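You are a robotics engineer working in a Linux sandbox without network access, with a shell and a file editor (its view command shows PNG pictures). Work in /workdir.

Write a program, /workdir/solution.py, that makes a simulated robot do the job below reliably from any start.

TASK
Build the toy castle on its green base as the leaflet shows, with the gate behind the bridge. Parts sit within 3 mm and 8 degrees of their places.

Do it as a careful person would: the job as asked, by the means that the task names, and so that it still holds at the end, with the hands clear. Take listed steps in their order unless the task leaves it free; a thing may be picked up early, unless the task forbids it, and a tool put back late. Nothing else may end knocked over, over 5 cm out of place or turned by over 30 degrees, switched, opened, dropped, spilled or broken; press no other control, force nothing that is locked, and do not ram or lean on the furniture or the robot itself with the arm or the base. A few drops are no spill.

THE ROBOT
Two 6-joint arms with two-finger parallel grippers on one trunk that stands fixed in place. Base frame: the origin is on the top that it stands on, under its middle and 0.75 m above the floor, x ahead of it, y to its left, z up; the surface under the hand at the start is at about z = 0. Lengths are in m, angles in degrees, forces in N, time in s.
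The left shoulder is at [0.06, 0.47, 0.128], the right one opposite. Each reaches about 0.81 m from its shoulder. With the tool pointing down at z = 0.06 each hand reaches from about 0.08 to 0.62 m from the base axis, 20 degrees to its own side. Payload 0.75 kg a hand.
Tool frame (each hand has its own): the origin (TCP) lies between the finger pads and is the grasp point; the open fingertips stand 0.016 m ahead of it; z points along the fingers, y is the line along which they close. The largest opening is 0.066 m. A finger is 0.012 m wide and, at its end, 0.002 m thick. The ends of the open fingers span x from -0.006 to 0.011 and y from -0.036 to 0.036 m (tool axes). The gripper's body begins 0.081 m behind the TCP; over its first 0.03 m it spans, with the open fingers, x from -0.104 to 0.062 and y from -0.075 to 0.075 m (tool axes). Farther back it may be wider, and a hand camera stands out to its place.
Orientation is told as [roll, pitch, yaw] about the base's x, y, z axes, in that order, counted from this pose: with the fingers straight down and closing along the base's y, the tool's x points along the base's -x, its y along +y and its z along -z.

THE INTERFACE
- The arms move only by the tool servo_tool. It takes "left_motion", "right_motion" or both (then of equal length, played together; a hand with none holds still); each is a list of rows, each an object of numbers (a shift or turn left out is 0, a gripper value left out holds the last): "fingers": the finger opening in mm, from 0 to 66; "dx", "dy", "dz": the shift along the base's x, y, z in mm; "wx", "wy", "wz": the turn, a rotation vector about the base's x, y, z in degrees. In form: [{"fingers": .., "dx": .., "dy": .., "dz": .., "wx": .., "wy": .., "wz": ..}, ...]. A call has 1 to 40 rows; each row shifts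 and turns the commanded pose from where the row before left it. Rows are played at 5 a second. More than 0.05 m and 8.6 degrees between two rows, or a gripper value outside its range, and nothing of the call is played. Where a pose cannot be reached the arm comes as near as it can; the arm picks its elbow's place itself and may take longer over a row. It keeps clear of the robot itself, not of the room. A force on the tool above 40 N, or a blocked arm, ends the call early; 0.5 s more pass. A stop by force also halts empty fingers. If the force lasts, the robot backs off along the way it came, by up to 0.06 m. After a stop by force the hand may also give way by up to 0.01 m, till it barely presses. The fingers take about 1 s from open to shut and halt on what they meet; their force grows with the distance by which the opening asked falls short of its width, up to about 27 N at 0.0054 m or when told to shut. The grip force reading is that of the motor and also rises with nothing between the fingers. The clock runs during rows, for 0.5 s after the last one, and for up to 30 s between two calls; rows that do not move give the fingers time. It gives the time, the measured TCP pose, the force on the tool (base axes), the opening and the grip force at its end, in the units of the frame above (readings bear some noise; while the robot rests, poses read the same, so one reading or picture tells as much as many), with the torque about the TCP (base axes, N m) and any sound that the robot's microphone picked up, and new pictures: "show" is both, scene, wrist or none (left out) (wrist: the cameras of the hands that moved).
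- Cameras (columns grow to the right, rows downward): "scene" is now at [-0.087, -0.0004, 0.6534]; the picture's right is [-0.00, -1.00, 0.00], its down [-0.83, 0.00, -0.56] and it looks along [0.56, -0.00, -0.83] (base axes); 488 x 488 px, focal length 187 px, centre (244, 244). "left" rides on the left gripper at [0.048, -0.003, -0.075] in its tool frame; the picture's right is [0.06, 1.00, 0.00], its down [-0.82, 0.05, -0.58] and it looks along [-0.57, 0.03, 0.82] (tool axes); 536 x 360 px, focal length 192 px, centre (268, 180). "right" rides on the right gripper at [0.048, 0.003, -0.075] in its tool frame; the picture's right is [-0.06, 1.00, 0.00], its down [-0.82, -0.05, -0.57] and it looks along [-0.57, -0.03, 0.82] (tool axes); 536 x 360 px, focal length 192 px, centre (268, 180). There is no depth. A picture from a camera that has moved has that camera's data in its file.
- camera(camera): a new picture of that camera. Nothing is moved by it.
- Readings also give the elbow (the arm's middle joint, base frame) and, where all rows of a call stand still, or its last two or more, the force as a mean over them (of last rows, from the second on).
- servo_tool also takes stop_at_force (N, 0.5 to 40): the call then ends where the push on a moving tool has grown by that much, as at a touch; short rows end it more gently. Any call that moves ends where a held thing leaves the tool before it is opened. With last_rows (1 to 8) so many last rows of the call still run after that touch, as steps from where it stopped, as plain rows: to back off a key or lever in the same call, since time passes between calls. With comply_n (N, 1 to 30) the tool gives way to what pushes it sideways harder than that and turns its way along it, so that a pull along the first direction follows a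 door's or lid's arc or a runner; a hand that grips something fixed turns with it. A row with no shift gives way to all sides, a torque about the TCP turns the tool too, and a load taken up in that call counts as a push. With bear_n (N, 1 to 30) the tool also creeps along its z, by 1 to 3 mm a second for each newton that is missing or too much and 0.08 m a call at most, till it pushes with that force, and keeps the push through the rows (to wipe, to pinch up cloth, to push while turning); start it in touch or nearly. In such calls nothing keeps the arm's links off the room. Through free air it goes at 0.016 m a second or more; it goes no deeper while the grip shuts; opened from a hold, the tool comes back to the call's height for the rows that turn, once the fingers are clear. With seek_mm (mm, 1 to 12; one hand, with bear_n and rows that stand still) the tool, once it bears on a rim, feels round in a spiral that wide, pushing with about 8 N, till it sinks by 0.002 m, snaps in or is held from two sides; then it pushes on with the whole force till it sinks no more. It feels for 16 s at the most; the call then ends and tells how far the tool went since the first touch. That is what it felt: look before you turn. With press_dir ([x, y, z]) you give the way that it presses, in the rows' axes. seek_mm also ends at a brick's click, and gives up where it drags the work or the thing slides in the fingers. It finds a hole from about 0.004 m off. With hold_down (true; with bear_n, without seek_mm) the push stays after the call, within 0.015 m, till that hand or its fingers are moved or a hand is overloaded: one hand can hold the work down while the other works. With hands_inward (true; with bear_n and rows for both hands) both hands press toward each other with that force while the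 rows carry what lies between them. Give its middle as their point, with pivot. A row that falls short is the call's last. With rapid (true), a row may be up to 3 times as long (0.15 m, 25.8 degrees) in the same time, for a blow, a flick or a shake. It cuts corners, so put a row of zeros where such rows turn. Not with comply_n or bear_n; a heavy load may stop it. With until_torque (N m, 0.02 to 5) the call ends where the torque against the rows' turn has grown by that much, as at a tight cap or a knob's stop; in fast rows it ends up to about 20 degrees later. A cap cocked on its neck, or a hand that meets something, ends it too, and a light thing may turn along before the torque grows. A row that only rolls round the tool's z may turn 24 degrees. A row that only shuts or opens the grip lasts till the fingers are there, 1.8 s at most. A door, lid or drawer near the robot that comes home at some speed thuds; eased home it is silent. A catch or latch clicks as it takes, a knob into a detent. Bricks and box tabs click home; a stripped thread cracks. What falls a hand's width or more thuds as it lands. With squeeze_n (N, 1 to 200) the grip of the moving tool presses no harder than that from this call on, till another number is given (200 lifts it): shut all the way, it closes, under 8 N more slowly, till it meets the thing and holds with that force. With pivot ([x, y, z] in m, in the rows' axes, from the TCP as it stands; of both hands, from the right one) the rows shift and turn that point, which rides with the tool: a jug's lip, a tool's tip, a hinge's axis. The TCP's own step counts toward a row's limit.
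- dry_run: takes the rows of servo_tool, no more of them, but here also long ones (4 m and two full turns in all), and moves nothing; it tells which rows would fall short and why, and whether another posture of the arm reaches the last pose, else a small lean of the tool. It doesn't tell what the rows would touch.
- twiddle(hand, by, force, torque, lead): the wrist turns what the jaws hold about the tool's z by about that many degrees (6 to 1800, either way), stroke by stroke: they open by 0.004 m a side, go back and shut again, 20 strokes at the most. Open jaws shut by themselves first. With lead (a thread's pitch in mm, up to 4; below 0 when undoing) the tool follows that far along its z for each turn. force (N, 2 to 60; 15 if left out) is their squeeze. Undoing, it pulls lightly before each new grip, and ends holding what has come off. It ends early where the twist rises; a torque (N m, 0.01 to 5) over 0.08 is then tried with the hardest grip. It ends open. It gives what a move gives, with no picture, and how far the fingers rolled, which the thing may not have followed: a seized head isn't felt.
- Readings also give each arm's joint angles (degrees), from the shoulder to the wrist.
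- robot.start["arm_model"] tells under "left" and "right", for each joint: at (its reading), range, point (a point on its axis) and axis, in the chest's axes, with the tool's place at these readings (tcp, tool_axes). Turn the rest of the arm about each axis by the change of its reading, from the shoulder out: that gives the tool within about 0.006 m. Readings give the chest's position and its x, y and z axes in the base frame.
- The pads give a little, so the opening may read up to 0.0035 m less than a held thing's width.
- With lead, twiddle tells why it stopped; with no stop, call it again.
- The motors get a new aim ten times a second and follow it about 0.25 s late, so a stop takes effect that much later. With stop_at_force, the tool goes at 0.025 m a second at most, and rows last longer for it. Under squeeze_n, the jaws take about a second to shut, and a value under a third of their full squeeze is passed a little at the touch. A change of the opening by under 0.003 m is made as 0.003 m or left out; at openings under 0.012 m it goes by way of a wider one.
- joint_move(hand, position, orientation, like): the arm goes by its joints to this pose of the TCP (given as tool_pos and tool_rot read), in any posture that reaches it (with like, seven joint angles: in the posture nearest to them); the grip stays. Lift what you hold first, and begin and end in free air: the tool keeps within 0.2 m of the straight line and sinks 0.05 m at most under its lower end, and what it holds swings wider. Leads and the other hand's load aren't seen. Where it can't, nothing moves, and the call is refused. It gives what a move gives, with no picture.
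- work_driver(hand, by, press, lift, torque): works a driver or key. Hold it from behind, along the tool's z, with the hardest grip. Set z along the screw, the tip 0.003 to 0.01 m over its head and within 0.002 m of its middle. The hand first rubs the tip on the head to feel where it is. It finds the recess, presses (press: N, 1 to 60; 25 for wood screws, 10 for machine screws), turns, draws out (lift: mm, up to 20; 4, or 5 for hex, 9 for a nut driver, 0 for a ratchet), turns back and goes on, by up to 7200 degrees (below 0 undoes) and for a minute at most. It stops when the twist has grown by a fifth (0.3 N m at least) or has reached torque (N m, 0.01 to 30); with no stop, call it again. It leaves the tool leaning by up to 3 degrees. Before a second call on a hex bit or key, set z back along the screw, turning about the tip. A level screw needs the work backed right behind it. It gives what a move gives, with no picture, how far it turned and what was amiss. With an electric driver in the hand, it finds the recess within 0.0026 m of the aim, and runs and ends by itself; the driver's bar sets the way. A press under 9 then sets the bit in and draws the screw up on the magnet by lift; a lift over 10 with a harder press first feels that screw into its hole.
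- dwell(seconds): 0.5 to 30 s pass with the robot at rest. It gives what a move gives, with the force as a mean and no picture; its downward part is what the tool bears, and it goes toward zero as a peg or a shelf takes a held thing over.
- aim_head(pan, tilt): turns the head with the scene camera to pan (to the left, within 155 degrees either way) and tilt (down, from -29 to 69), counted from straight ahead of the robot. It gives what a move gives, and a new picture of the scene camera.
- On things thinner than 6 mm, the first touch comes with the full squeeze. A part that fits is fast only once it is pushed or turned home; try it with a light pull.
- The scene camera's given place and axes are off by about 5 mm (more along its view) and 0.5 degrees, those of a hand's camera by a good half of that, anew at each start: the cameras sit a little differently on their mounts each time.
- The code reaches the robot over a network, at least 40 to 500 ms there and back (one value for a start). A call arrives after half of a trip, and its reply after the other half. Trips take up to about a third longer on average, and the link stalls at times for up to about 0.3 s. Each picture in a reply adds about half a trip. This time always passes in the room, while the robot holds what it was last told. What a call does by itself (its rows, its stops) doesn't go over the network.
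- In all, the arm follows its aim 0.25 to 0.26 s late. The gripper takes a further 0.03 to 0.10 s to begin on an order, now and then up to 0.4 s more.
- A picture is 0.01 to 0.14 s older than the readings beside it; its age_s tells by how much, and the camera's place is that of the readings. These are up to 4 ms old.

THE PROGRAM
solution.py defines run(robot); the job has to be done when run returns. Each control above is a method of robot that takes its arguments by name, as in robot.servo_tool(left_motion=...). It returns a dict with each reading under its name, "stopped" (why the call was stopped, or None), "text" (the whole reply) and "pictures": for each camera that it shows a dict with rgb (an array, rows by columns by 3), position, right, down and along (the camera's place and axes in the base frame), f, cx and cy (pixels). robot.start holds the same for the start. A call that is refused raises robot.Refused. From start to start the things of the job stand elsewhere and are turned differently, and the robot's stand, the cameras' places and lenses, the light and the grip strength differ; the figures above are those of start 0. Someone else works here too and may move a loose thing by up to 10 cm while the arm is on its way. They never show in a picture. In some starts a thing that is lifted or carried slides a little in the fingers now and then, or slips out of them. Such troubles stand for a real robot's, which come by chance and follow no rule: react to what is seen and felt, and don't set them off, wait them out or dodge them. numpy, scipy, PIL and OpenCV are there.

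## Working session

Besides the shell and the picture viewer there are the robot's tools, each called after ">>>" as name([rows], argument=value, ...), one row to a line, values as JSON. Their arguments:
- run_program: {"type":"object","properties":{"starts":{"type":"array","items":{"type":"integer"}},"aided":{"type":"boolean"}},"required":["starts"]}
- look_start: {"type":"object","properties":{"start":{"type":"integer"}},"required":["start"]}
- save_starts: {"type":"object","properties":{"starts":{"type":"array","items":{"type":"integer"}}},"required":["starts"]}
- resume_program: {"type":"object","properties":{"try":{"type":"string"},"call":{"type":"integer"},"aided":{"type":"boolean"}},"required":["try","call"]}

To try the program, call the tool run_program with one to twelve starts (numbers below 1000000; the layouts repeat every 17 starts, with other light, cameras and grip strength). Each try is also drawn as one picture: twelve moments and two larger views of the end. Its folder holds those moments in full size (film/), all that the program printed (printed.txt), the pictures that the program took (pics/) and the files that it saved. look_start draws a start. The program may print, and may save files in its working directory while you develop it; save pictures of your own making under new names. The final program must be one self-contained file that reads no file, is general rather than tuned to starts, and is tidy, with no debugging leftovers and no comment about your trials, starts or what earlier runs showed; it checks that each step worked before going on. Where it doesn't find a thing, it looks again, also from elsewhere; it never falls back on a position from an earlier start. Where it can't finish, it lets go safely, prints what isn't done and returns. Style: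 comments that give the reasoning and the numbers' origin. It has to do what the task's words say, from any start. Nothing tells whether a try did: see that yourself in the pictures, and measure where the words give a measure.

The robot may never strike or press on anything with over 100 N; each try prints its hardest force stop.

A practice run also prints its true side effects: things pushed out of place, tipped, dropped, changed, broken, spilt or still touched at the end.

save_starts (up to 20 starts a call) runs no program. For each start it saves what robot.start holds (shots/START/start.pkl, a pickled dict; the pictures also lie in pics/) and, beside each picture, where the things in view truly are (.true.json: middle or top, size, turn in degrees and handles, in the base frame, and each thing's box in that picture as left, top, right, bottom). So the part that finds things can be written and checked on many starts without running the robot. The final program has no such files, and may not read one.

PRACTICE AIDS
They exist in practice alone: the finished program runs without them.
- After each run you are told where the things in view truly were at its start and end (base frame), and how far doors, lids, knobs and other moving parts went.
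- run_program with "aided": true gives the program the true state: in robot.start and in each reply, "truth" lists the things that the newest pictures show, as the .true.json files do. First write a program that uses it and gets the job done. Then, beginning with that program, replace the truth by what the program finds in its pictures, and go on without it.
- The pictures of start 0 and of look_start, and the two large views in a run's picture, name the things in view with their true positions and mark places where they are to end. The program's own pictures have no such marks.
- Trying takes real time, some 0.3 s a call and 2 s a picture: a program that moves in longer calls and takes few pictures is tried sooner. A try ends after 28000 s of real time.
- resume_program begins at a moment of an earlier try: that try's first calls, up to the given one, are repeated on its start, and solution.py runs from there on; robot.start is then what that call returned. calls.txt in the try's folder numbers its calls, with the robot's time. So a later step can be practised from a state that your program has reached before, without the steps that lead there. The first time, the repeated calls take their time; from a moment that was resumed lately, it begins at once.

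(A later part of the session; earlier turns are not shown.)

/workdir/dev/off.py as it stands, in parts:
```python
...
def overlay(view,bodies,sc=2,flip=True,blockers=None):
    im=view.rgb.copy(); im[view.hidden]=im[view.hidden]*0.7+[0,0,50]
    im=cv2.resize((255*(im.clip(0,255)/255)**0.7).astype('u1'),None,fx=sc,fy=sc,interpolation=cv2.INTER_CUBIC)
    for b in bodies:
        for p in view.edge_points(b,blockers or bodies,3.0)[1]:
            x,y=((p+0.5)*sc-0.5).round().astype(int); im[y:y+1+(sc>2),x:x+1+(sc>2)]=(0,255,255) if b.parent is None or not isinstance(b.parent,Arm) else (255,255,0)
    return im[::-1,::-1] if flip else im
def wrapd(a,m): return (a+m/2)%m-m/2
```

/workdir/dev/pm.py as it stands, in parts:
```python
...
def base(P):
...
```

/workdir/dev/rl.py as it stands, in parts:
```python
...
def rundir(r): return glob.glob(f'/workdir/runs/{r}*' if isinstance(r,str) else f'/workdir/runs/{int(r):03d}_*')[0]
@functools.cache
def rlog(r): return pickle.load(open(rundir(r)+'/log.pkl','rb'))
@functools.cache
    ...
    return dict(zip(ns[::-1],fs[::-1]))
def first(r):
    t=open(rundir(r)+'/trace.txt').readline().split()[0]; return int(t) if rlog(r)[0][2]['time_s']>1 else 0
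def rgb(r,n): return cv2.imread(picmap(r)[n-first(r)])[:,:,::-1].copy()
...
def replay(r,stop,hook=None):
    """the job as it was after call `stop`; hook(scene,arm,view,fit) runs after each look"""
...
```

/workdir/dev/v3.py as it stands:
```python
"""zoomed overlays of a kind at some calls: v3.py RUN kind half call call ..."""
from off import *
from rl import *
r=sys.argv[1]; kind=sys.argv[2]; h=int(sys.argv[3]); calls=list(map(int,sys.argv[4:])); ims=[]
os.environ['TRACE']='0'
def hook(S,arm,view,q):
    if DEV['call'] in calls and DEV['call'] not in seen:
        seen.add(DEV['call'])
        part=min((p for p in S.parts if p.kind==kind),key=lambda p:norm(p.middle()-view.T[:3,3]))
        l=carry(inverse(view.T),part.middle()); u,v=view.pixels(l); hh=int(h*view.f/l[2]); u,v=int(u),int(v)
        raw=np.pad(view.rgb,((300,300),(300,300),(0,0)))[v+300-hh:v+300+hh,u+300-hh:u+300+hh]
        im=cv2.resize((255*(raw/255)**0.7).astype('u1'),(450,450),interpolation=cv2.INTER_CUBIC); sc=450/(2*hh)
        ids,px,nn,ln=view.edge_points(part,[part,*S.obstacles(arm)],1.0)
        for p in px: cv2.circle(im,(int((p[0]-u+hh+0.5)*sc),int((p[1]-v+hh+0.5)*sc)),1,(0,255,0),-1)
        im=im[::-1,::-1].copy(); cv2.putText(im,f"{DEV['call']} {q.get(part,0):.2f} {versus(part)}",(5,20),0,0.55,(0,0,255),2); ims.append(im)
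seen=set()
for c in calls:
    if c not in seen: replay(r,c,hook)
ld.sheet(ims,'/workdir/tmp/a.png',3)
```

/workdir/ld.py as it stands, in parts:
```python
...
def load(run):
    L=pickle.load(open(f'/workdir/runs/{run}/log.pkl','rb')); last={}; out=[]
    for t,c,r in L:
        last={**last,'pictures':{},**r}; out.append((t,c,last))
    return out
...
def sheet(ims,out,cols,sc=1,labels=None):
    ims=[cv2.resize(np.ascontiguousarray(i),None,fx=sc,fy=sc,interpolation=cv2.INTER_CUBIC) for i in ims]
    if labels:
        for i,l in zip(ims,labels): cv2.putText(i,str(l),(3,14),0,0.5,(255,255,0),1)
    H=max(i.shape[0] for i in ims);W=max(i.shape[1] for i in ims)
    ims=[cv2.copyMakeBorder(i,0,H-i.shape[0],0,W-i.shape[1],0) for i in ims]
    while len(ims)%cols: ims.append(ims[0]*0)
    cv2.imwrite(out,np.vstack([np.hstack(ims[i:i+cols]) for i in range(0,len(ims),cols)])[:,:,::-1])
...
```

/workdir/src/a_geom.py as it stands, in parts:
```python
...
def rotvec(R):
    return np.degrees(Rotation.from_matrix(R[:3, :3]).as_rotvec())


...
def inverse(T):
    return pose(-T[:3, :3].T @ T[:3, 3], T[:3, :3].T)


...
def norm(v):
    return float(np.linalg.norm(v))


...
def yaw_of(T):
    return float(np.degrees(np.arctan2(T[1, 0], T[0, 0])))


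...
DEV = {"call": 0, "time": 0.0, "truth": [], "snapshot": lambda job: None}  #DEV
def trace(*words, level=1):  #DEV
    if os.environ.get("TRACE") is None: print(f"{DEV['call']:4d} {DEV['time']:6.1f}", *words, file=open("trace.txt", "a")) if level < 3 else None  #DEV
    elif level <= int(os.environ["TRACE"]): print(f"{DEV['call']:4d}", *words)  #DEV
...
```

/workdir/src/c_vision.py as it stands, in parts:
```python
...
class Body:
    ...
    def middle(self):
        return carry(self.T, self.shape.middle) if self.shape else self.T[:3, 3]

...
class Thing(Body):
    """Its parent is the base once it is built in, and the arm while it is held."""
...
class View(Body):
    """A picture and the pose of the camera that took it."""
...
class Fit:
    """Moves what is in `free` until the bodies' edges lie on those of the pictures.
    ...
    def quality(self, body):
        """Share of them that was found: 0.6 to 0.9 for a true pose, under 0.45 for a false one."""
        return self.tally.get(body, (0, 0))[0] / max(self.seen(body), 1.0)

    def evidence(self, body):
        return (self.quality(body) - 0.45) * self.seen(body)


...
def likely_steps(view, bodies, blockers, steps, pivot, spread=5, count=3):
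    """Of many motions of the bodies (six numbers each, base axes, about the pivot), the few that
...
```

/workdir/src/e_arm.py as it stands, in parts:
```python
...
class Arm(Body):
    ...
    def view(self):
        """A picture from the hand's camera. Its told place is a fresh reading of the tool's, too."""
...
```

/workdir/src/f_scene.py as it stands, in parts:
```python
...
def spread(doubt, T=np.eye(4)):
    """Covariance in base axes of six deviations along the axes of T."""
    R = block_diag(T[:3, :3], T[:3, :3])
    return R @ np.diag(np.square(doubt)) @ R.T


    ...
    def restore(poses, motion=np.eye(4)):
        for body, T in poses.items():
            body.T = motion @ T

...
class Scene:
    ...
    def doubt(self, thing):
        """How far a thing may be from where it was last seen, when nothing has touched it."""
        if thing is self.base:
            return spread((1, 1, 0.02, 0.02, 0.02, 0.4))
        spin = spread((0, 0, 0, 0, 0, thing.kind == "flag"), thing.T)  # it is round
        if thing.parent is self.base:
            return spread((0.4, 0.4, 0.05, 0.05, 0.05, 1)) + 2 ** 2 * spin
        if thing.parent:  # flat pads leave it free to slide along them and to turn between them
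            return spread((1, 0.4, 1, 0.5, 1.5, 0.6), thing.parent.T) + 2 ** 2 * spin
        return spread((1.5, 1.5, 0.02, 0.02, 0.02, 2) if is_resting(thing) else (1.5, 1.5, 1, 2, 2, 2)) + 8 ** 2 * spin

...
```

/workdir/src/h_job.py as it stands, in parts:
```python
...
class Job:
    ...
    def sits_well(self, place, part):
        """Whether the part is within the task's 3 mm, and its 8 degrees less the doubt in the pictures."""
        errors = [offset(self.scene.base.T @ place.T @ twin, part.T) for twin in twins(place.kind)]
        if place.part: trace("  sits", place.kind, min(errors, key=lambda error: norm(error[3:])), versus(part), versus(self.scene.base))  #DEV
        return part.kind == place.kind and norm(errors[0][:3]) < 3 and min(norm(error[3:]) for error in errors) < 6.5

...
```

```bash
cd /workdir && grep -v "settle\|tint" runs/031_start23/trace.txt | sed 's/ towe:[^ ]*//g; s/ turr:[^ ]*//g; s/ batt:[^ ]*//g; s/ gate:[^ ]*//g; s/ brid:[^ ]*//g; s/ roof:[^ ]*//g; s/moved \[[^]]*\]//' | cut -c1-190
```

```text
 663 1058.3  look right  base:0.82/280(-12.8 -9.9 0.0 | 0.4) flag:0.73/48
 670 1070.1  look left  base:0.76/342(-12.7 -9.7 0.0 | 0.4) flag:0.69/144
 670 1070.1   refit roof 2 0.7544906581047407
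 670 1070.1   sits roof [-0.41 -0.22  0.6   0.13  0.   -0.01] (-12.4 -10.0 0.5 | 0.4) (-12.7 -9.7 0.0 | 0.4)
 670 1070.1   refit roof 2 0.7768339865078883
 670 1070.1   sits roof [ 1.28  0.55  0.18 -0.32 -0.09  0.05] (-11.4 -9.9 0.0 | 0.4) (-12.7 -9.7 0.0 | 0.4)
 670 1070.1   refit roof 2 0.7450114386383845
 670 1070.1   sits roof [-0.53  1.28  0.08 -0.29  0.11 -0.64] (-13.0 -9.2 -0.2 | -0.2) (-12.7 -9.7 0.0 | 0.4)
 670 1070.1   refit flag 2 0.8275003961926581
 670 1070.1   sits flag [  0.77   0.08  -0.22   0.06   0.02 -11.51] (-12.2 -10.7 -0.3 | 1.9) (-12.7 -9.7 0.0 | 0.4)
 676 1080.5  look right  base:0.90/535(-12.6 -9.8 0.0 | 0.4) flag:0.78/80(-12.5 -11.5 -0.0 | 0.0)
 676 1080.5   refit flag 3 0.8119457628069349
 676 1080.5   sits flag [  0.7    0.01  -0.24  -0.04   0.13 -11.97] (-12.2 -10.8 -0.3 | 1.4) (-12.6 -9.8 0.0 | 0.4)
 682 1091.1  look left  base:0.84/555(-12.6 -9.5 0.0 | 0.4) keep:0.76/117 flag:0.80/106(-12.8 -9.5 -0.0 | 0.7)
 682 1091.1   refit flag 4 0.7980049464320642
 682 1091.1   sits flag [  0.68   0.08  -0.27  -0.01   0.13 -12.52] (-12.2 -10.5 -0.4 | 0.9) (-12.6 -9.5 0.0 | 0.4)
 682 1091.1   refit bridge 4 0.8167645815681484
 682 1091.1   sits bridge [-0.5   0.56  0.03  0.57  0.02  0.12] (-12.1 -10.1 0.0 | 0.5) (-12.6 -9.5 0.0 | 0.4)
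 682 1091.1   refit keep 4 0.676587270419176
 682 1091.1   sits keep [ 0.49 -0.68 -0.54 -0.3   0.19  0.05] (-13.1 -10.2 -0.5 | 0.5) (-12.6 -9.5 0.0 | 0.4)
 682 1091.1   refit battlement 4 0.47543111346454275
 685 1094.9  look left  base:0.92/424(-12.5 -9.5 0.0 | 0.4) flag:0.86/125
 685 1094.9   refit battlement 5 0.5308891718397214
 685 1094.9   sits battlement [-0.79  0.36 -0.19  0.05  0.14 -0.41] (-13.7 -9.5 -0.2 | 0.0) (-12.5 -9.5 0.0 | 0.4)
 685 1094.9   refit battlement 5 0.4912217543153701
 685 1094.9   sits battlement [-1.4  -1.08  0.21 -0.39 -0.41  0.03] (-13.0 -10.5 0.3 | 0.5) (-12.5 -9.5 0.0 | 0.4)
 685 1094.9   refit gate 5 0.7816395148535866
 685 1094.9   sits gate [-0.09  0.09 -0.75  0.19  0.21 -0.8 ] (-12.1 -9.9 -0.7 | -0.4) (-12.5 -9.5 0.0 | 0.4)
 685 1094.9 TROUBLE out of place: flag 
 692 1106.1 base [346.83   7.94   0.02] -0.842446379802994 (-7.2 -8.1 0.0 | 0.2)
 695 1110.4  look right  base:0.89/423(-7.4 -8.2 0.0 | 0.1) flag:0.35/126
 695 1110.4  look right  base:0.89/425(-7.2 -8.1 0.0 | 0.1)
 701 1120.8  look left  base:0.82/449(-7.5 -8.6 0.0 | 0.1) flag:0.83/146
 701 1120.8   refit roof 2 0.7566072134435751
 701 1120.8   sits roof [-0.57 -0.62  0.2   0.28 -0.08 -0.03] (-7.7 -9.0 0.1 | 0.1) (-7.5 -8.6 0.0 | 0.1)
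 701 1120.8   refit roof 2 0.7631235742169983
 701 1120.8   sits roof [ 1.2   0.45  0.13 -0.04  0.06  0.05] (-6.3 -9.3 -0.0 | 0.2) (-7.5 -8.6 0.0 | 0.1)
 701 1120.8   refit roof 2 0.7342903860477284
 701 1120.8   sits roof [-0.78  1.35  0.06 -0.16  0.12 -0.48] (-7.6 -7.8 -0.2 | -0.4) (-7.5 -8.6 0.0 | 0.1)
 701 1120.8   refit bridge 2 0.8557760911954352
 701 1120.8   sits bridge [-0.51  0.57  0.11  0.51 -0.11  0.18] (-7.0 -8.8 0.1 | 0.3) (-7.5 -8.6 0.0 | 0.1)
 701 1120.8   refit keep 2 0.41240421627936685
 703 1123.4  look left  base:0.82/458(-7.5 -8.5 0.0 | 0.1) flag:0.86/150
 703 1123.4   refit keep 3 0.41641617895650374
 706 1128.2  look left  base:0.89/400(-7.6 -8.2 0.0 | 0.0) keep:0.80/200(-8.0 -8.4 0.1 | -0.2) flag:0.77/129
 706 1128.2   refit keep 4 0.6350978096479079
 706 1128.2   sits keep [ 1.33 -0.4  -0.28 -0.07 -0.25 -0.44] (-7.3 -8.6 -0.3 | -0.4) (-7.6 -8.2 0.0 | 0.0)
 706 1128.2   refit battlement 4 0.6406728434188076
 706 1128.2   sits battlement [-0.24 -0.06 -0.58 -0.04  0.28 -0.65] (-8.0 -8.8 -0.6 | -0.6) (-7.6 -8.2 0.0 | 0.0)
 706 1128.2   refit battlement 4 0.5523873809561022
 706 1128.2   sits battlement [-0.48 -0.59 -0.58  0.11  0.14 -0.71] (-7.5 -9.0 -0.5 | -0.7) (-7.6 -8.2 0.0 | 0.0)
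 706 1128.2   refit gate 4 0.7622937654080117
 706 1128.2   sits gate [ 0.08 -0.36 -0.92 -0.4  -0.18 -0.72] (-7.0 -8.9 -0.9 | -0.7) (-7.6 -8.2 0.0 | 0.0)
 712 1139.5 MOVE flag lean 1>0 start pitch [21.66  0.42] w 14.5 right detour cost 2.5 from [346.67   7.56 140.05] to [ 210. -140.    0.] pitch [22.5 -0. ] grip cost 0
 717 1149.0  look right  base:0.94/381(-7.7 -8.1 0.0 | 0.0) keep:0.68/323 flag:0.58/155
 722 1155.8  look right  base:0.93/368(-7.8 -8.1 0.0 | 0.0) keep:0.71/558 flag:0.61/482
 723 1158.1  grasp error [ 0.66  0.76 -0.95 -0.03 -0.01 -0.04] (-7.6 -9.7 0.1 | -3.3)
 724 1159.9  closed 14.1 14.5 21.2
 726 1162.1  look right  base:0.94/391(-7.8 -8.3 0.0 | 0.1) keep:0.73/462 flag*:0.76/359(-6.9 -9.2 -0.1 | -3.8)
 729 1171.1   SLID flag [-0.23  0.18  0.05  0.18  0.14  5.09]
 729 1171.1  look right  base:0.79/517(-8.1 -8.8 0.0 | 0.3) flag*:0.71/390(-7.9 -8.5 -0.4 | 0.9)
 729 1171.1  hover error [  0.22   0.05 -16.62  -0.01  -0.73  -4.89]
 732 1175.2  look right  base:0.83/504(-8.0 -8.6 0.0 | 0.1) flag*:0.74/369(-7.8 -9.4 0.4 | 0.8)
 732 1175.2  hover error [ 0.65  1.61  0.55  0.09 -0.05  0.16]
 734 1179.1  entry error [ 0.3   0.29  1.26 -0.21 -0.14  0.04] aside [0. 0. 0.]
 735 1180.6  down to 0 left [-0.34 -0.36  0.14 -0.09  0.23 -0.2 ]
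 736 1180.6  look right  base:0.88/503(-7.9 -8.6 0.0 | 0.1) flag*:0.75/372(-7.0 -8.5 -0.1 | 1.2)
 736 1180.6  is at 0 [ 0.14  0.22 -0.09  0.26 -0.18  0.2 ]
 740 1185.5  look right  base:0.75/476(-8.1 -8.6 0.0 | 0.1) flag:0.77/198(-8.2 -8.2 0.0 | -0.9)
 743 1187.6 MOVE flag lean 0>0 start pitch [22.48  0.05] w 14.5 right direct cost 6.3 from [ 209.97 -139.43    0.03] to [346.12   7.47 139.92] pitch [22.43 -0.02] grip cost 0
 748 1194.6  look right  base:0.80/507(-8.0 -8.6 0.0 | 0.1) flag:0.74/181
 752 1199.6  look right  base:0.85/431(-7.7 -8.2 0.0 | 0.2) flag:0.77/524
 757 1208.0  grasp error [-0.43  0.15 -0.08  0.02  0.11 -0.07] (-8.2 -8.1 0.0 | -0.0)
 758 1209.8  closed 14.1 14.5 21.3
 762 1220.2   SLID flag [ 0.18 -0.92 -0.89 -5.78 -1.43 -0.01]
 762 1220.2  look right  base:0.95/376(-7.7 -8.3 0.0 | 0.1) keep:0.69/520 flag*:0.71/341(-6.6 -10.0 -0.3 | -1.8)
 762 1220.2  hover error [ -2.9    1.19 -12.7    4.14   1.21   1.89]
 764 1222.7   SLID flag [ 0.07  0.52  0.26  3.53  0.96 -4.26]
 764 1222.7  look right  base:0.95/380(-7.7 -8.3 0.0 | 0.1) keep:0.66/559 flag*:0.78/336(-8.0 -7.4 2.0 | -5.1)
 764 1222.7  hover error [-1.29 -1.43  0.05 -3.52 -0.74  4.12]
 769 1230.1  look right  base:0.98/372(-7.6 -8.3 0.0 | 0.1) keep:0.63/518 flag*:0.74/339(-6.9 -9.5 -0.6 | -4.9)
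 769 1230.1  hover error [ 0.25 -1.26 -0.35  0.07  0.31  0.03]
 770 1232.5  entry error [ 0.36 -0.36 -0.08 -0.09  0.03 -0.04] aside [0. 0. 0.]
 772 1235.3  down to 0 left [-0.1   0.56  0.35  0.23 -0.12  0.12]
 773 1235.3   SLID flag [-0.13 -0.14  0.05 -0.16  0.05  4.03]
 773 1235.3  look right  base:0.94/363(-7.9 -8.3 0.0 | 0.1) keep:0.68/548 flag*:0.71/327(-7.5 -9.8 -0.6 | 0.1)
 773 1235.3  is at 0 [-0.36 -1.12  1.5  -0.32  0.45  5.02]
 777 1240.4  look right  base:0.93/299(-7.8 -8.1 0.0 | 0.1) keep:0.71/347 flag:0.65/146(-7.4 -8.4 -0.0 | -0.8)
 777 1240.4   refit flag 1 0.6796493265197577
 777 1240.4   sits flag [ 1.64 -0.19  0.2  -0.15 -0.29  5.97] (-7.1 -8.6 0.1 | -0.9) (-7.8 -8.1 0.0 | 0.1)
 781 1248.4  look right  base:0.85/310(-7.7 -8.0 0.0 | 0.1) flag:0.92/70
 787 1258.3  look left  base:0.76/348(-7.8 -7.6 0.0 | 0.1) flag:0.80/108
 787 1258.3   refit roof 2 0.7756696895240205
 787 1258.3   sits roof [-0.76 -0.81  0.24  0.01  0.09 -0.14] (-8.2 -8.2 0.2 | -0.0) (-7.8 -7.6 0.0 | 0.1)
 787 1258.3   refit roof 2 0.7779835933368006
 787 1258.3   sits roof [ 1.26  0.48  0.25 -0.19  0.03  0.15] (-6.6 -8.3 0.1 | 0.3) (-7.8 -7.6 0.0 | 0.1)
 787 1258.3   refit roof 2 0.7657760602683426
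 787 1258.3   sits roof [-0.79  1.43 -0.06 -0.31 -0.01 -0.54] (-8.0 -6.8 -0.3 | -0.4) (-7.8 -7.6 0.0 | 0.1)
 787 1258.3   refit flag 2 0.9084849019159214
 787 1258.3   sits flag [ 0.78  0.06 -0.18 -0.06  0.49  5.71] (-8.0 -7.8 -0.3 | -1.2) (-7.8 -7.6 0.0 | 0.1)
 787 1258.3   refit bridge 2 0.859416490683115
 787 1258.3   sits bridge [-0.69  0.54 -0.03  0.41 -0.16  0.25] (-7.5 -7.8 -0.0 | 0.4) (-7.8 -7.6 0.0 | 0.1)
 787 1258.3   refit battlement 2 0.0
 789 1261.2  look left  base:0.90/384(-7.7 -7.6 0.0 | 0.1) flag:0.89/67
 789 1261.2   refit battlement 3 0.0
 792 1266.8  look left  base:0.87/350(-8.1 -7.4 0.0 | 0.1) keep:0.82/274 flag:0.83/239 -7.6 -0.3 | -0.2)
 792 1266.8   refit battlement 4 0.7038844973895879
 792 1266.8   sits battlement [-0.35  0.36 -0.17  0.25  0.24 -0.3 ] (-8.6 -7.6 -0.2 | -0.2) (-8.1 -7.4 0.0 | 0.1)
 792 1266.8   refit battlement 4 0.46292256245995117
 798 1278.8  look right  base:0.88/333(-7.9 -7.5 0.0 | 0.1) flag:0.81/90
 798 1278.8   refit battlement 5 0.5740254551296922
 798 1278.8   sits battlement [-0.83 -0.85  0.18 -0.27  0.24 -1.03] (-8.1 -8.5 0.3 | -0.9) (-7.9 -7.5 0.0 | 0.1)
 798 1278.8   refit gate 5 0.767463986941137
 798 1278.8   sits gate [ 0.02 -0.44 -1.06 -0.44 -0.13 -0.5 ] (-7.4 -8.3 -1.0 | -0.4) (-7.9 -7.5 0.0 | 0.1)
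 803 1286.5 END cpu 24.434925876
```

View /workdir/runs/031_start23/film.png

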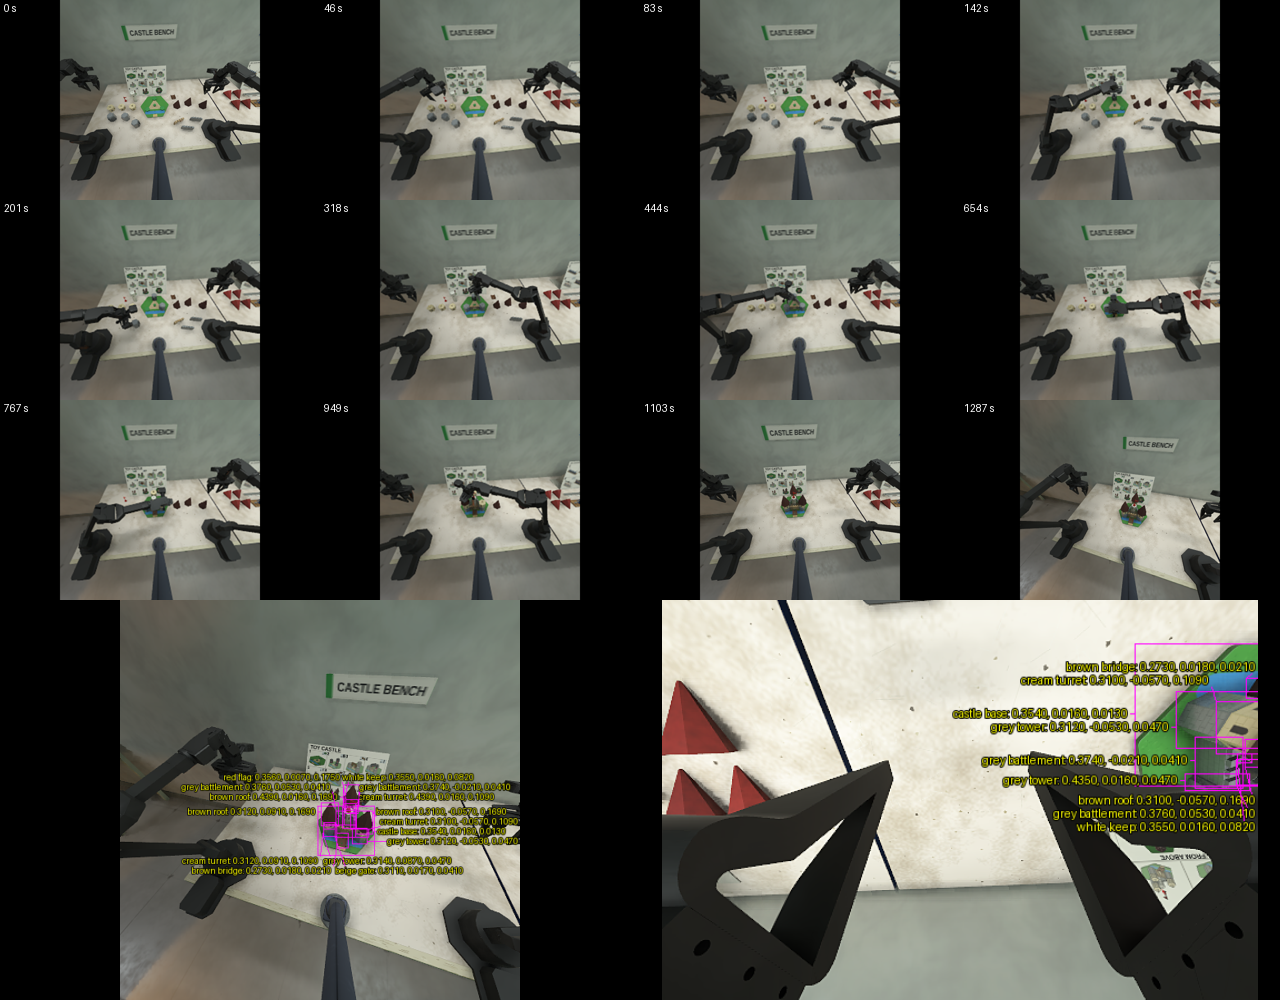

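```bash
cd /workdir && rm resume.txt; mkdir -p runs/031_start23/snaps; ls runs/031_start23/snaps; cd dev && timeout 500 python v3.py 031_start23 flag 50 752 762 764 769 773 777 2>&1 | tail -3
```

```text
0660.pkl
0706.pkl
0740.pkl
0777.pkl
  File "/workdir/ld.py", line 17, in sheet
    H=max(i.shape[0] for i in ims);W=max(i.shape[1] for i in ims)
ValueError: max() iterable argument is empty
```

View /workdir/tmp/a.png

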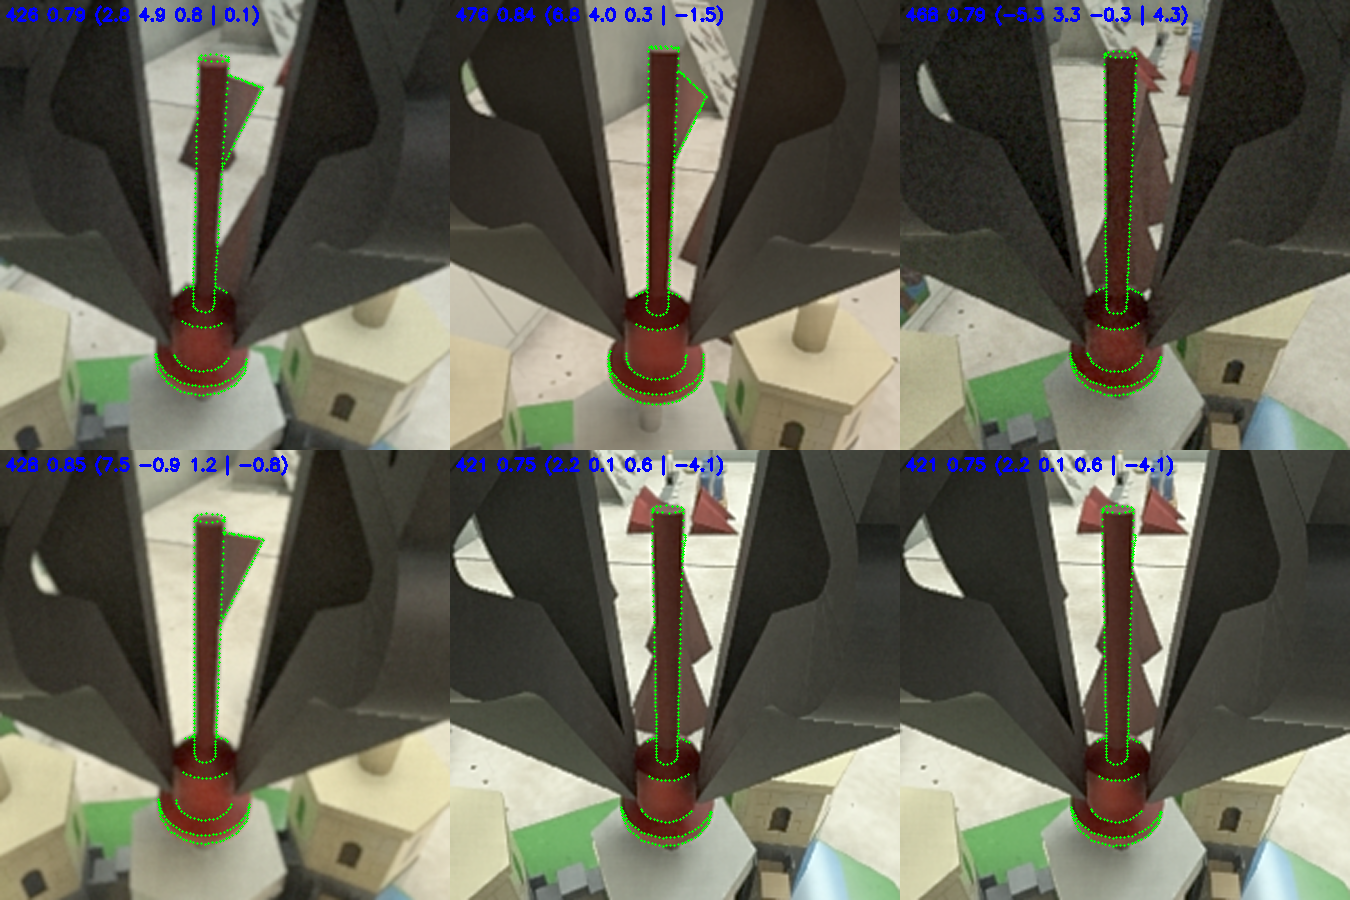

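```bash
cd /workdir/dev && python - <<'EOF'
s=open('rl.py').read()
s=s.replace("""    t=open(rundir(r)+'/trace.txt').readline().split()[0]; return int(t) if rlog(r)[0][2]['time_s']>1 else 0""","""    if rlog(r)[0][2]['time_s']<=1: return 0
    return int(open(rundir(r)+'/calls.txt').read().strip().split('\\n')[-1].split()[0])-len(rlog(r))+1""").replace("def first(r):","@functools.cache\ndef first(r):")
open('rl.py','w').write(s)
EOF
timeout 500 python v3.py 031_start23 flag 50 752 762 764 769 773 777 2>&1 | tail -3
```

```text
end
end
end
```

View /workdir/tmp/a.png

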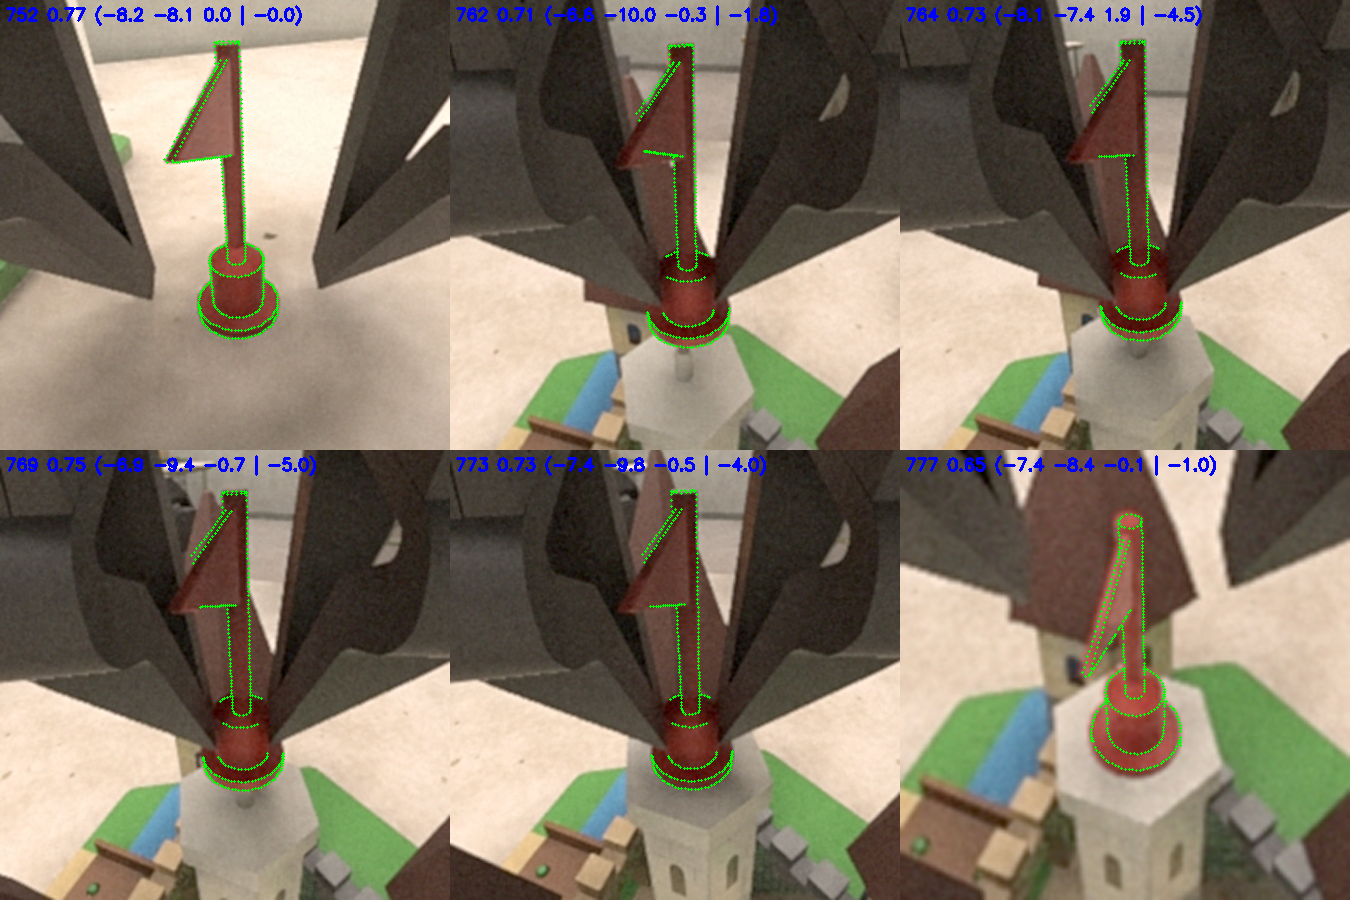

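```bash
cd /workdir/dev && cat > x_flag2.py <<'EOF'
"""collect in-hand flag looks with the pose in hand at the grasp"""
from off import *
from rl import *
import off,copy,f_scene
os.environ['TRACE']='0'
out=[]
for r in sys.argv[1:]:
    lines=open(rundir(r)+'/trace.txt').read().split('\n')
    moves=[k for k,l in enumerate(lines) if 'MOVE flag' in l]
    for m in moves:
        end=next((k for k in range(m+1,len(lines)) if 'MOVE' in lines[k]),len(lines))
        calls=[int(l.split()[0]) for l in lines[m:end] if 'flag*' in l]
        if not calls: continue
        seq=[]; old=Scene.find_in_hand
        def fih(self,arm,view,others):
            if arm.held.kind=='flag':
                tr=[T for k,T in DEV['truth'] if k=='flag']; tb=[T for k,T in DEV['truth'] if k=='base']
                seq.append(dict(r=r,c=DEV['call'],hand=arm.T,rel=inverse(arm.T)@arm.held.T,vT=view.T,hidden=view.hidden,f=view.f,centre=view.centre,truth=tr[0] if tr else None,dbase=(self.base.T[:3,3]-tb[0][:3,3]) if tb else np.zeros(3)))
            old(self,arm,view,others)
        Scene.find_in_hand=fih
        replay(r,calls[-1]); Scene.find_in_hand=old
        out.append(seq); print(r,len(seq),len(calls))
pickle.dump(out,open('/workdir/tmp/flags.pkl','wb'))
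EOF
cp -r ../src ../tmp/src_now; cp ../old/src_ctx9/*.py ../src/; timeout 400 python x_flag2.py 030_start21 030_start23 030_start24 030_start25 030_start26 030_start27 2>&1 | grep -v ^end; mv ../tmp/flags.pkl ../tmp/flags1.pkl; cp ../tmp/src_now/*.py ../src/; rm -r ../tmp/src_now; timeout 150 python x_flag2.py 031_start23 | grep -v ^end
```

```text
030_start21 3 3
030_start23 5 5
030_start24 3 3
030_start25 3 3
030_start26 3 3
030_start27 3 3
031_start23 4 4
031_start23 4 4
```

```bash
cd /workdir/dev && cat > x_flag3.py <<'EOF'
from off import *
from rl import *
import f_scene
os.environ['TRACE']='0'
S=pickle.load(open('/workdir/tmp/flags1.pkl','rb'))+pickle.load(open('/workdir/tmp/flags.pkl','rb'))
def pin(view,mover,doubt,margin,force):
    start=mover.T
    def attempt(motion):
        mover.T=motion@start; fit=Fit([view],[mover],{mover:doubt},())
        return fit.evidence(mover),fit.quality(mover),mover.T
    tries=[attempt(np.eye(4))]
    if force or tries[0][1]<0.6:
        mover.T=start; steps=np.random.default_rng(0).multivariate_normal(np.zeros(6),2*doubt,4000)
        tries+=[(e-margin,q,T) for e,q,T in map(attempt,likely_steps(view,[mover],[mover],steps,mover.middle()))]
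    mover.T=max(tries,key=lambda t:t[0])[2]; return tries
for spin,margin,force in eval(sys.argv[1]):
  print('== spin',spin,'margin',margin,'force',force)
  for seq in S:
    rel=seq[0]['rel']; words=[]
    for d in seq:
        v=View(dict(rgb=rgb(d['r'],d['c']),f=d['f'],cx=d['centre'][0]+.5,cy=d['centre'][1]+.5),d['vT']); v.hidden=d['hidden']
        p=Thing('flag',d['hand']@rel)
        dd=spread((1,.4,1,.5,1.5,.6),d['hand'])+spread((0,0,0,0,0,spin),p.T)
        tries=pin(v,p,9*dd,margin,force); fit=Fit([v],[p],{p:dd},(),(4,2.5,2)); rel=inverse(d['hand'])@p.T
        e=p.T[:3,3]-d['truth'][:3,3]-d['dbase']; tilt=norm(rotvec(inverse(seq[0]['rel'])@rel)[:2])
        words.append(f"[{e[0]:4.1f} {e[1]:4.1f} {e[2]:4.1f} y{wrapd(yaw_of(p.T)-yaw_of(d['truth']),360):4.1f} t{tilt:.0f} q{fit.quality(p):.2f}]")
    print(seq[0]['r'][-2:],' '.join(words))
EOF
timeout 550 python x_flag3.py "[(2,0,True),(0.3,0,True),(0.3,15,True),(0.3,0,False)]"
```

```text
== spin 2 margin 0 force True
21 [-0.4  0.4 -0.2 y-0.4 t2 q0.77] [ 0.4 -0.3  0.7 y 0.1 t2 q0.80] [ 0.3 -0.8  0.5 y 0.2 t1 q0.76]
23 [ 0.2  0.9  3.3 y-2.0 t2 q0.80] [ 1.2 -2.6  0.4 y-0.9 t3 q0.77] [ 0.7 -0.6 -0.6 y 3.3 t4 q0.79] [-0.1 -1.0 -0.1 y 5.2 t4 q0.81] [ 0.9 -0.4  0.4 y 3.9 t3 q0.86]
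24 [-0.7 -0.7  0.5 y-0.9 t1 q0.87] [ 1.1  0.4  0.5 y-1.7 t1 q0.85] [ 0.1  0.2  0.7 y-0.8 t1 q0.84]
25 [-1.7 -1.3  0.1 y 5.2 t2 q0.74] [ 0.3 -0.5 -0.2 y 4.9 t2 q0.83] [-0.4  0.6 -0.1 y 3.8 t4 q0.80]
26 [-0.9  0.8 -0.3 y-1.0 t2 q0.81] [ 0.7 -0.3  1.2 y-0.7 t2 q0.85] [ 1.1 -0.1  0.7 y-0.7 t2 q0.83]
27 [-0.2 -2.0 -0.4 y-3.9 t1 q0.76] [ 1.5 -1.2  0.6 y-1.8 t1 q0.74] [ 1.3 -1.5  0.4 y-4.5 t1 q0.78]
23 [ 0.9 -1.2 -0.5 y-3.8 t2 q0.76] [-1.8  0.4 -0.2 y 1.0 t2 q0.77] [ 0.2 -0.6  0.0 y 0.7 t2 q0.74] [ 0.4  0.2  0.4 y 1.2 t2 q0.75]
23 [ 1.7 -3.0 -1.0 y-1.7 t4 q0.69] [-0.5  0.8  2.0 y 1.5 t1 q0.76] [ 0.7 -1.8 -0.4 y 1.7 t1 q0.71] [ 0.1 -0.8 -1.3 y 1.7 t1 q0.68]
== spin 0.3 margin 0 force True
21 [-0.4  0.5 -0.2 y-0.4 t2 q0.77] [ 0.3 -0.2  0.7 y 0.0 t3 q0.77] [ 0.1 -0.4  0.7 y 0.1 t2 q0.74]
23 [ 0.3  0.5  2.8 y-1.8 t2 q0.82] [ 1.1 -2.6  0.3 y-2.9 t3 q0.74] [ 0.7 -0.7 -0.7 y-1.1 t4 q0.77] [-0.0 -1.0 -0.2 y-0.5 t4 q0.77] [ 0.9 -0.4  0.2 y 2.2 t4 q0.82]
24 [-0.7 -0.7  0.5 y-1.0 t1 q0.87] [ 1.1  0.3  0.4 y-1.7 t1 q0.84] [ 0.0  0.2  0.7 y-0.9 t1 q0.84]
25 [-1.6 -1.5 -0.2 y 7.6 t2 q0.75] [ 0.4 -0.5 -0.3 y10.1 t2 q0.83] [-0.4  0.6 -0.1 y 9.5 t4 q0.81]
26 [-0.9  0.8 -0.3 y-0.9 t2 q0.82] [ 0.7 -0.3  1.2 y-0.7 t2 q0.84] [ 1.1 -0.1  0.6 y-0.7 t2 q0.82]
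27 [-0.2 -2.0 -0.5 y-1.3 t2 q0.78] [ 1.5 -1.2  0.6 y-2.3 t1 q0.75] [ 1.3 -1.5  0.4 y-2.4 t1 q0.78]
23 [ 0.9 -1.5 -0.1 y 1.3 t2 q0.81] [-2.6  0.7  0.0 y-0.6 t6 q0.76] [ 0.1 -0.6  0.2 y 0.8 t2 q0.72] [-0.4  0.7  0.6 y 2.5 t7 q0.73]
23 [ 1.6 -2.5 -0.9 y 1.4 t2 q0.76] [-0.5  0.6  2.1 y 1.9 t1 q0.75] [ 0.7 -1.8 -0.4 y 1.6 t1 q0.75] [ 0.2 -0.8 -1.4 y 1.6 t1 q0.67]
== spin 0.3 margin 15 force True
21 [-0.4  0.4 -0.2 y-0.4 t2 q0.77] [ 0.4 -0.3  0.7 y 0.1 t2 q0.78] [ 0.1 -0.5  0.7 y 0.0 t2 q0.75]
23 [ 0.3  0.5  2.8 y-1.8 t2 q0.82] [ 1.2 -1.2  2.3 y-1.2 t2 q0.78] [ 0.8  0.3  0.9 y-1.8 t3 q0.76] [ 0.0 -0.1  1.1 y-1.1 t3 q0.77] [ 1.0  0.7  1.9 y-0.8 t3 q0.82]
24 [-0.7 -0.7  0.5 y-1.0 t1 q0.87] [ 1.1  0.3  0.4 y-1.7 t1 q0.84] [ 0.0  0.2  0.7 y-0.8 t1 q0.84]
25 [-1.6 -1.4 -0.1 y 8.3 t2 q0.73] [ 0.3 -0.4 -0.2 y 8.1 t2 q0.86] [-0.4  0.6 -0.1 y 6.1 t4 q0.80]
26 [-0.9  0.8 -0.3 y-1.0 t2 q0.81] [ 0.7 -0.3  1.2 y-0.7 t2 q0.85] [ 1.1 -0.1  0.7 y-0.7 t2 q0.82]
27 [-0.2 -2.0 -0.4 y-2.0 t1 q0.78] [ 1.5 -1.2  0.6 y-3.2 t1 q0.75] [ 1.4 -1.5  0.4 y-2.7 t1 q0.79]
23 [ 0.9 -1.5 -0.1 y 1.3 t2 q0.81] [-1.9  0.4 -0.1 y 1.1 t2 q0.72] [ 0.1 -0.6  0.1 y 0.7 t2 q0.71] [ 0.5  0.1  0.2 y 1.0 t2 q0.74]
23 [ 1.6 -2.5 -0.9 y 1.4 t2 q0.76] [-0.5  0.7  2.0 y 1.7 t1 q0.73] [ 0.7 -1.9 -0.3 y 1.7 t1 q0.73] [ 0.3 -0.9 -1.2 y 1.7 t1 q0.69]
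== spin 0.3 margin 0 force False
21 [-0.4  0.4 -0.2 y-0.4 t2 q0.77] [ 0.4 -0.3  0.7 y 0.1 t2 q0.78] [ 0.1 -0.5  0.7 y 0.0 t2 q0.75]
23 [-0.0  3.2  6.2 y 0.8 t7 q0.71] [ 1.2 -1.1  2.3 y 1.2 t2 q0.78] [ 0.8  0.4  1.1 y 0.7 t3 q0.77] [ 0.1  0.0  1.3 y-0.1 t3 q0.77] [ 1.0  0.7  1.9 y-0.2 t3 q0.82]
24 [-0.7 -0.7  0.5 y-1.0 t1 q0.87] [ 1.1  0.3  0.4 y-1.7 t1 q0.84] [ 0.0  0.2  0.7 y-0.8 t1 q0.84]
25 [-1.6 -1.4 -0.1 y 8.3 t2 q0.73] [ 0.3 -0.4 -0.2 y 8.1 t2 q0.86] [-0.4  0.6 -0.1 y 6.1 t4 q0.80]
26 [-0.9  0.8 -0.3 y-1.0 t2 q0.81] [ 0.7 -0.3  1.2 y-0.7 t2 q0.85] [ 1.1 -0.1  0.7 y-0.7 t2 q0.82]
27 [-0.2 -2.0 -0.4 y-2.0 t1 q0.78] [ 1.5 -1.2  0.6 y-3.2 t1 q0.75] [ 1.4 -1.5  0.4 y-2.7 t1 q0.79]
23 [ 0.9 -1.2 -0.5 y-3.9 t2 q0.76] [-1.9  0.4  0.0 y-4.0 t2 q0.72] [ 0.2 -0.7  0.1 y-4.4 t2 q0.71] [ 0.4  0.1  0.6 y-4.0 t2 q0.72]
23 [ 1.6 -2.5 -0.9 y 1.4 t2 q0.76] [-0.5  0.7  2.0 y 1.7 t1 q0.73] [ 0.7 -1.9 -0.3 y 1.7 t1 q0.73] [ 0.3 -0.9 -1.2 y 1.7 t1 q0.69]
```

```bash
cd /workdir && python - <<'EOF'
p='/workdir/src/f_scene.py'; s=open(p).read()
s=s.replace('''    def attempt(motion):
        restore(start, motion)
        fit = Fit([view], bodies, {mover: doubt}, others)
        seen, evidence = sum(map(fit.seen, bodies)), sum(map(fit.evidence, bodies))
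        return evidence, 0.45 + evidence / max(seen, 1), {body: body.T for body in start}

    # Most of the flag's edges are its pole's, which fit well even if it has slid or turned.
    tries = [attempt(np.eye(4))]
''','''    def attempt(motion, favour=0.0):
        restore(start, motion)
        fit = Fit([view], bodies, {mover: doubt}, others)
        seen, evidence = sum(map(fit.seen, bodies)), sum(map(fit.evidence, bodies))
        return evidence + favour * seen, 0.45 + evidence / max(seen, 1), {body: body.T for body in start}

    # Another pose has to be better by more than the qualities' scatter. Most of the flag's edges
    # are those of its pole, which fit well even if it has slid or turned.
    tries = [attempt(np.eye(4), 0.04)]
''')
s=s.replace('''thing.parent.T) + 2 ** 2 * spin''','''thing.parent.T) + 0.7 ** 2 * spin''')
open(p,'w').write(s)
p='/workdir/src/h_job.py'; s=open(p).read()
s=s.replace("for error in errors) < 6.5","for error in errors) < 5.5")
open(p,'w').write(s)
EOF
grep -h "aim_head" runs/03[01]*/calls.txt runs/02[6-9]*/calls.txt | wc -l; for r in runs/02[6-9]* runs/03*; do echo $r $(grep -c aim_head $r/calls.txt) $(grep -c " base \[" $r/trace.txt); done; grep -n "aim_head\|camera" runs/031_start23/calls.txt | awk '$1>680' | sed -n '/^68[0-9]\|^69[0-9]/p'
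```

```text
1
runs/026_start19 0 6
runs/026_start20 0 4
runs/026_start28 0 14
runs/026_start33 0 2
runs/027_start19 0 2
runs/027_start20 0 1
runs/028_start28 0 2
runs/029_start28 0 5
runs/030_start21 0 2
runs/030_start23 0 2
runs/030_start24 0 2
runs/030_start25 0 1
runs/030_start26 0 4
runs/030_start27 0 4
runs/031_start23 1 1
682:682 1091.3 s camera
685:685 1095.2 s camera
691:691 1103.4 s camera
692:692 1106.1 s aim_head
695:695 1110.7 s camera
```

```bash
cd /workdir/dev && cat > x_head.py <<'EOF'
from off import *
from rl import *
import f_scene
os.environ['TRACE']='0'
ims=[]
for r in sys.argv[1:]:
    calls=[int(l.split()[0]) for l in open(rundir(r)+'/trace.txt') if ' base [' in l and 'leaflet' not in l]
    for c in calls[-2:]:
        old=f_scene.pin_down
        def pd(view,mover,bodies,others,doubt,least=0.47,leaps=()):
            if view.parent is None:
                T={b:b.T for b in bodies}; q=old(view,mover,bodies,others,doubt,0.1,leaps)
                fit=Fit([view],bodies,{mover:(1,1,.02,.02,.02,.5)},others,(2,))
                print(r,DEV['call'],len(bodies),'reach %.0f'%doubt[0,0]**.5,'q %.2f'%q,'base alone %.2f/%.0f'%(fit.quality(mover),fit.seen(mover)), 'all %.0f'%sum(map(fit.seen,bodies)))
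                if len(bodies)>12 and doubt[0,0]<20: ims.append(overlay(view,bodies,sc=4,flip=False)[560:1160,680:1280])
                for b in bodies: b.T=T[b]
            return old(view,mover,bodies,others,doubt,least,leaps)
        f_scene.pin_down=pd; replay(r,c); f_scene.pin_down=old
ld.sheet(ims[:4],'/workdir/tmp/a.png',2)
EOF
timeout 550 python x_head.py 031_start23 030_start27 030_start26 2>&1 | grep -v "^end\|Trouble"
```

```text
diverged at 686: dry_run vs joint_move
030_start27 457 13 reach 3 q 0.68 base alone 0.74/302 all 730
030_start27 675 13 reach 3 q 0.74 base alone 0.90/301 all 737
030_start26 460 13 reach 3 q 0.59 base alone 0.60/269 all 708
```

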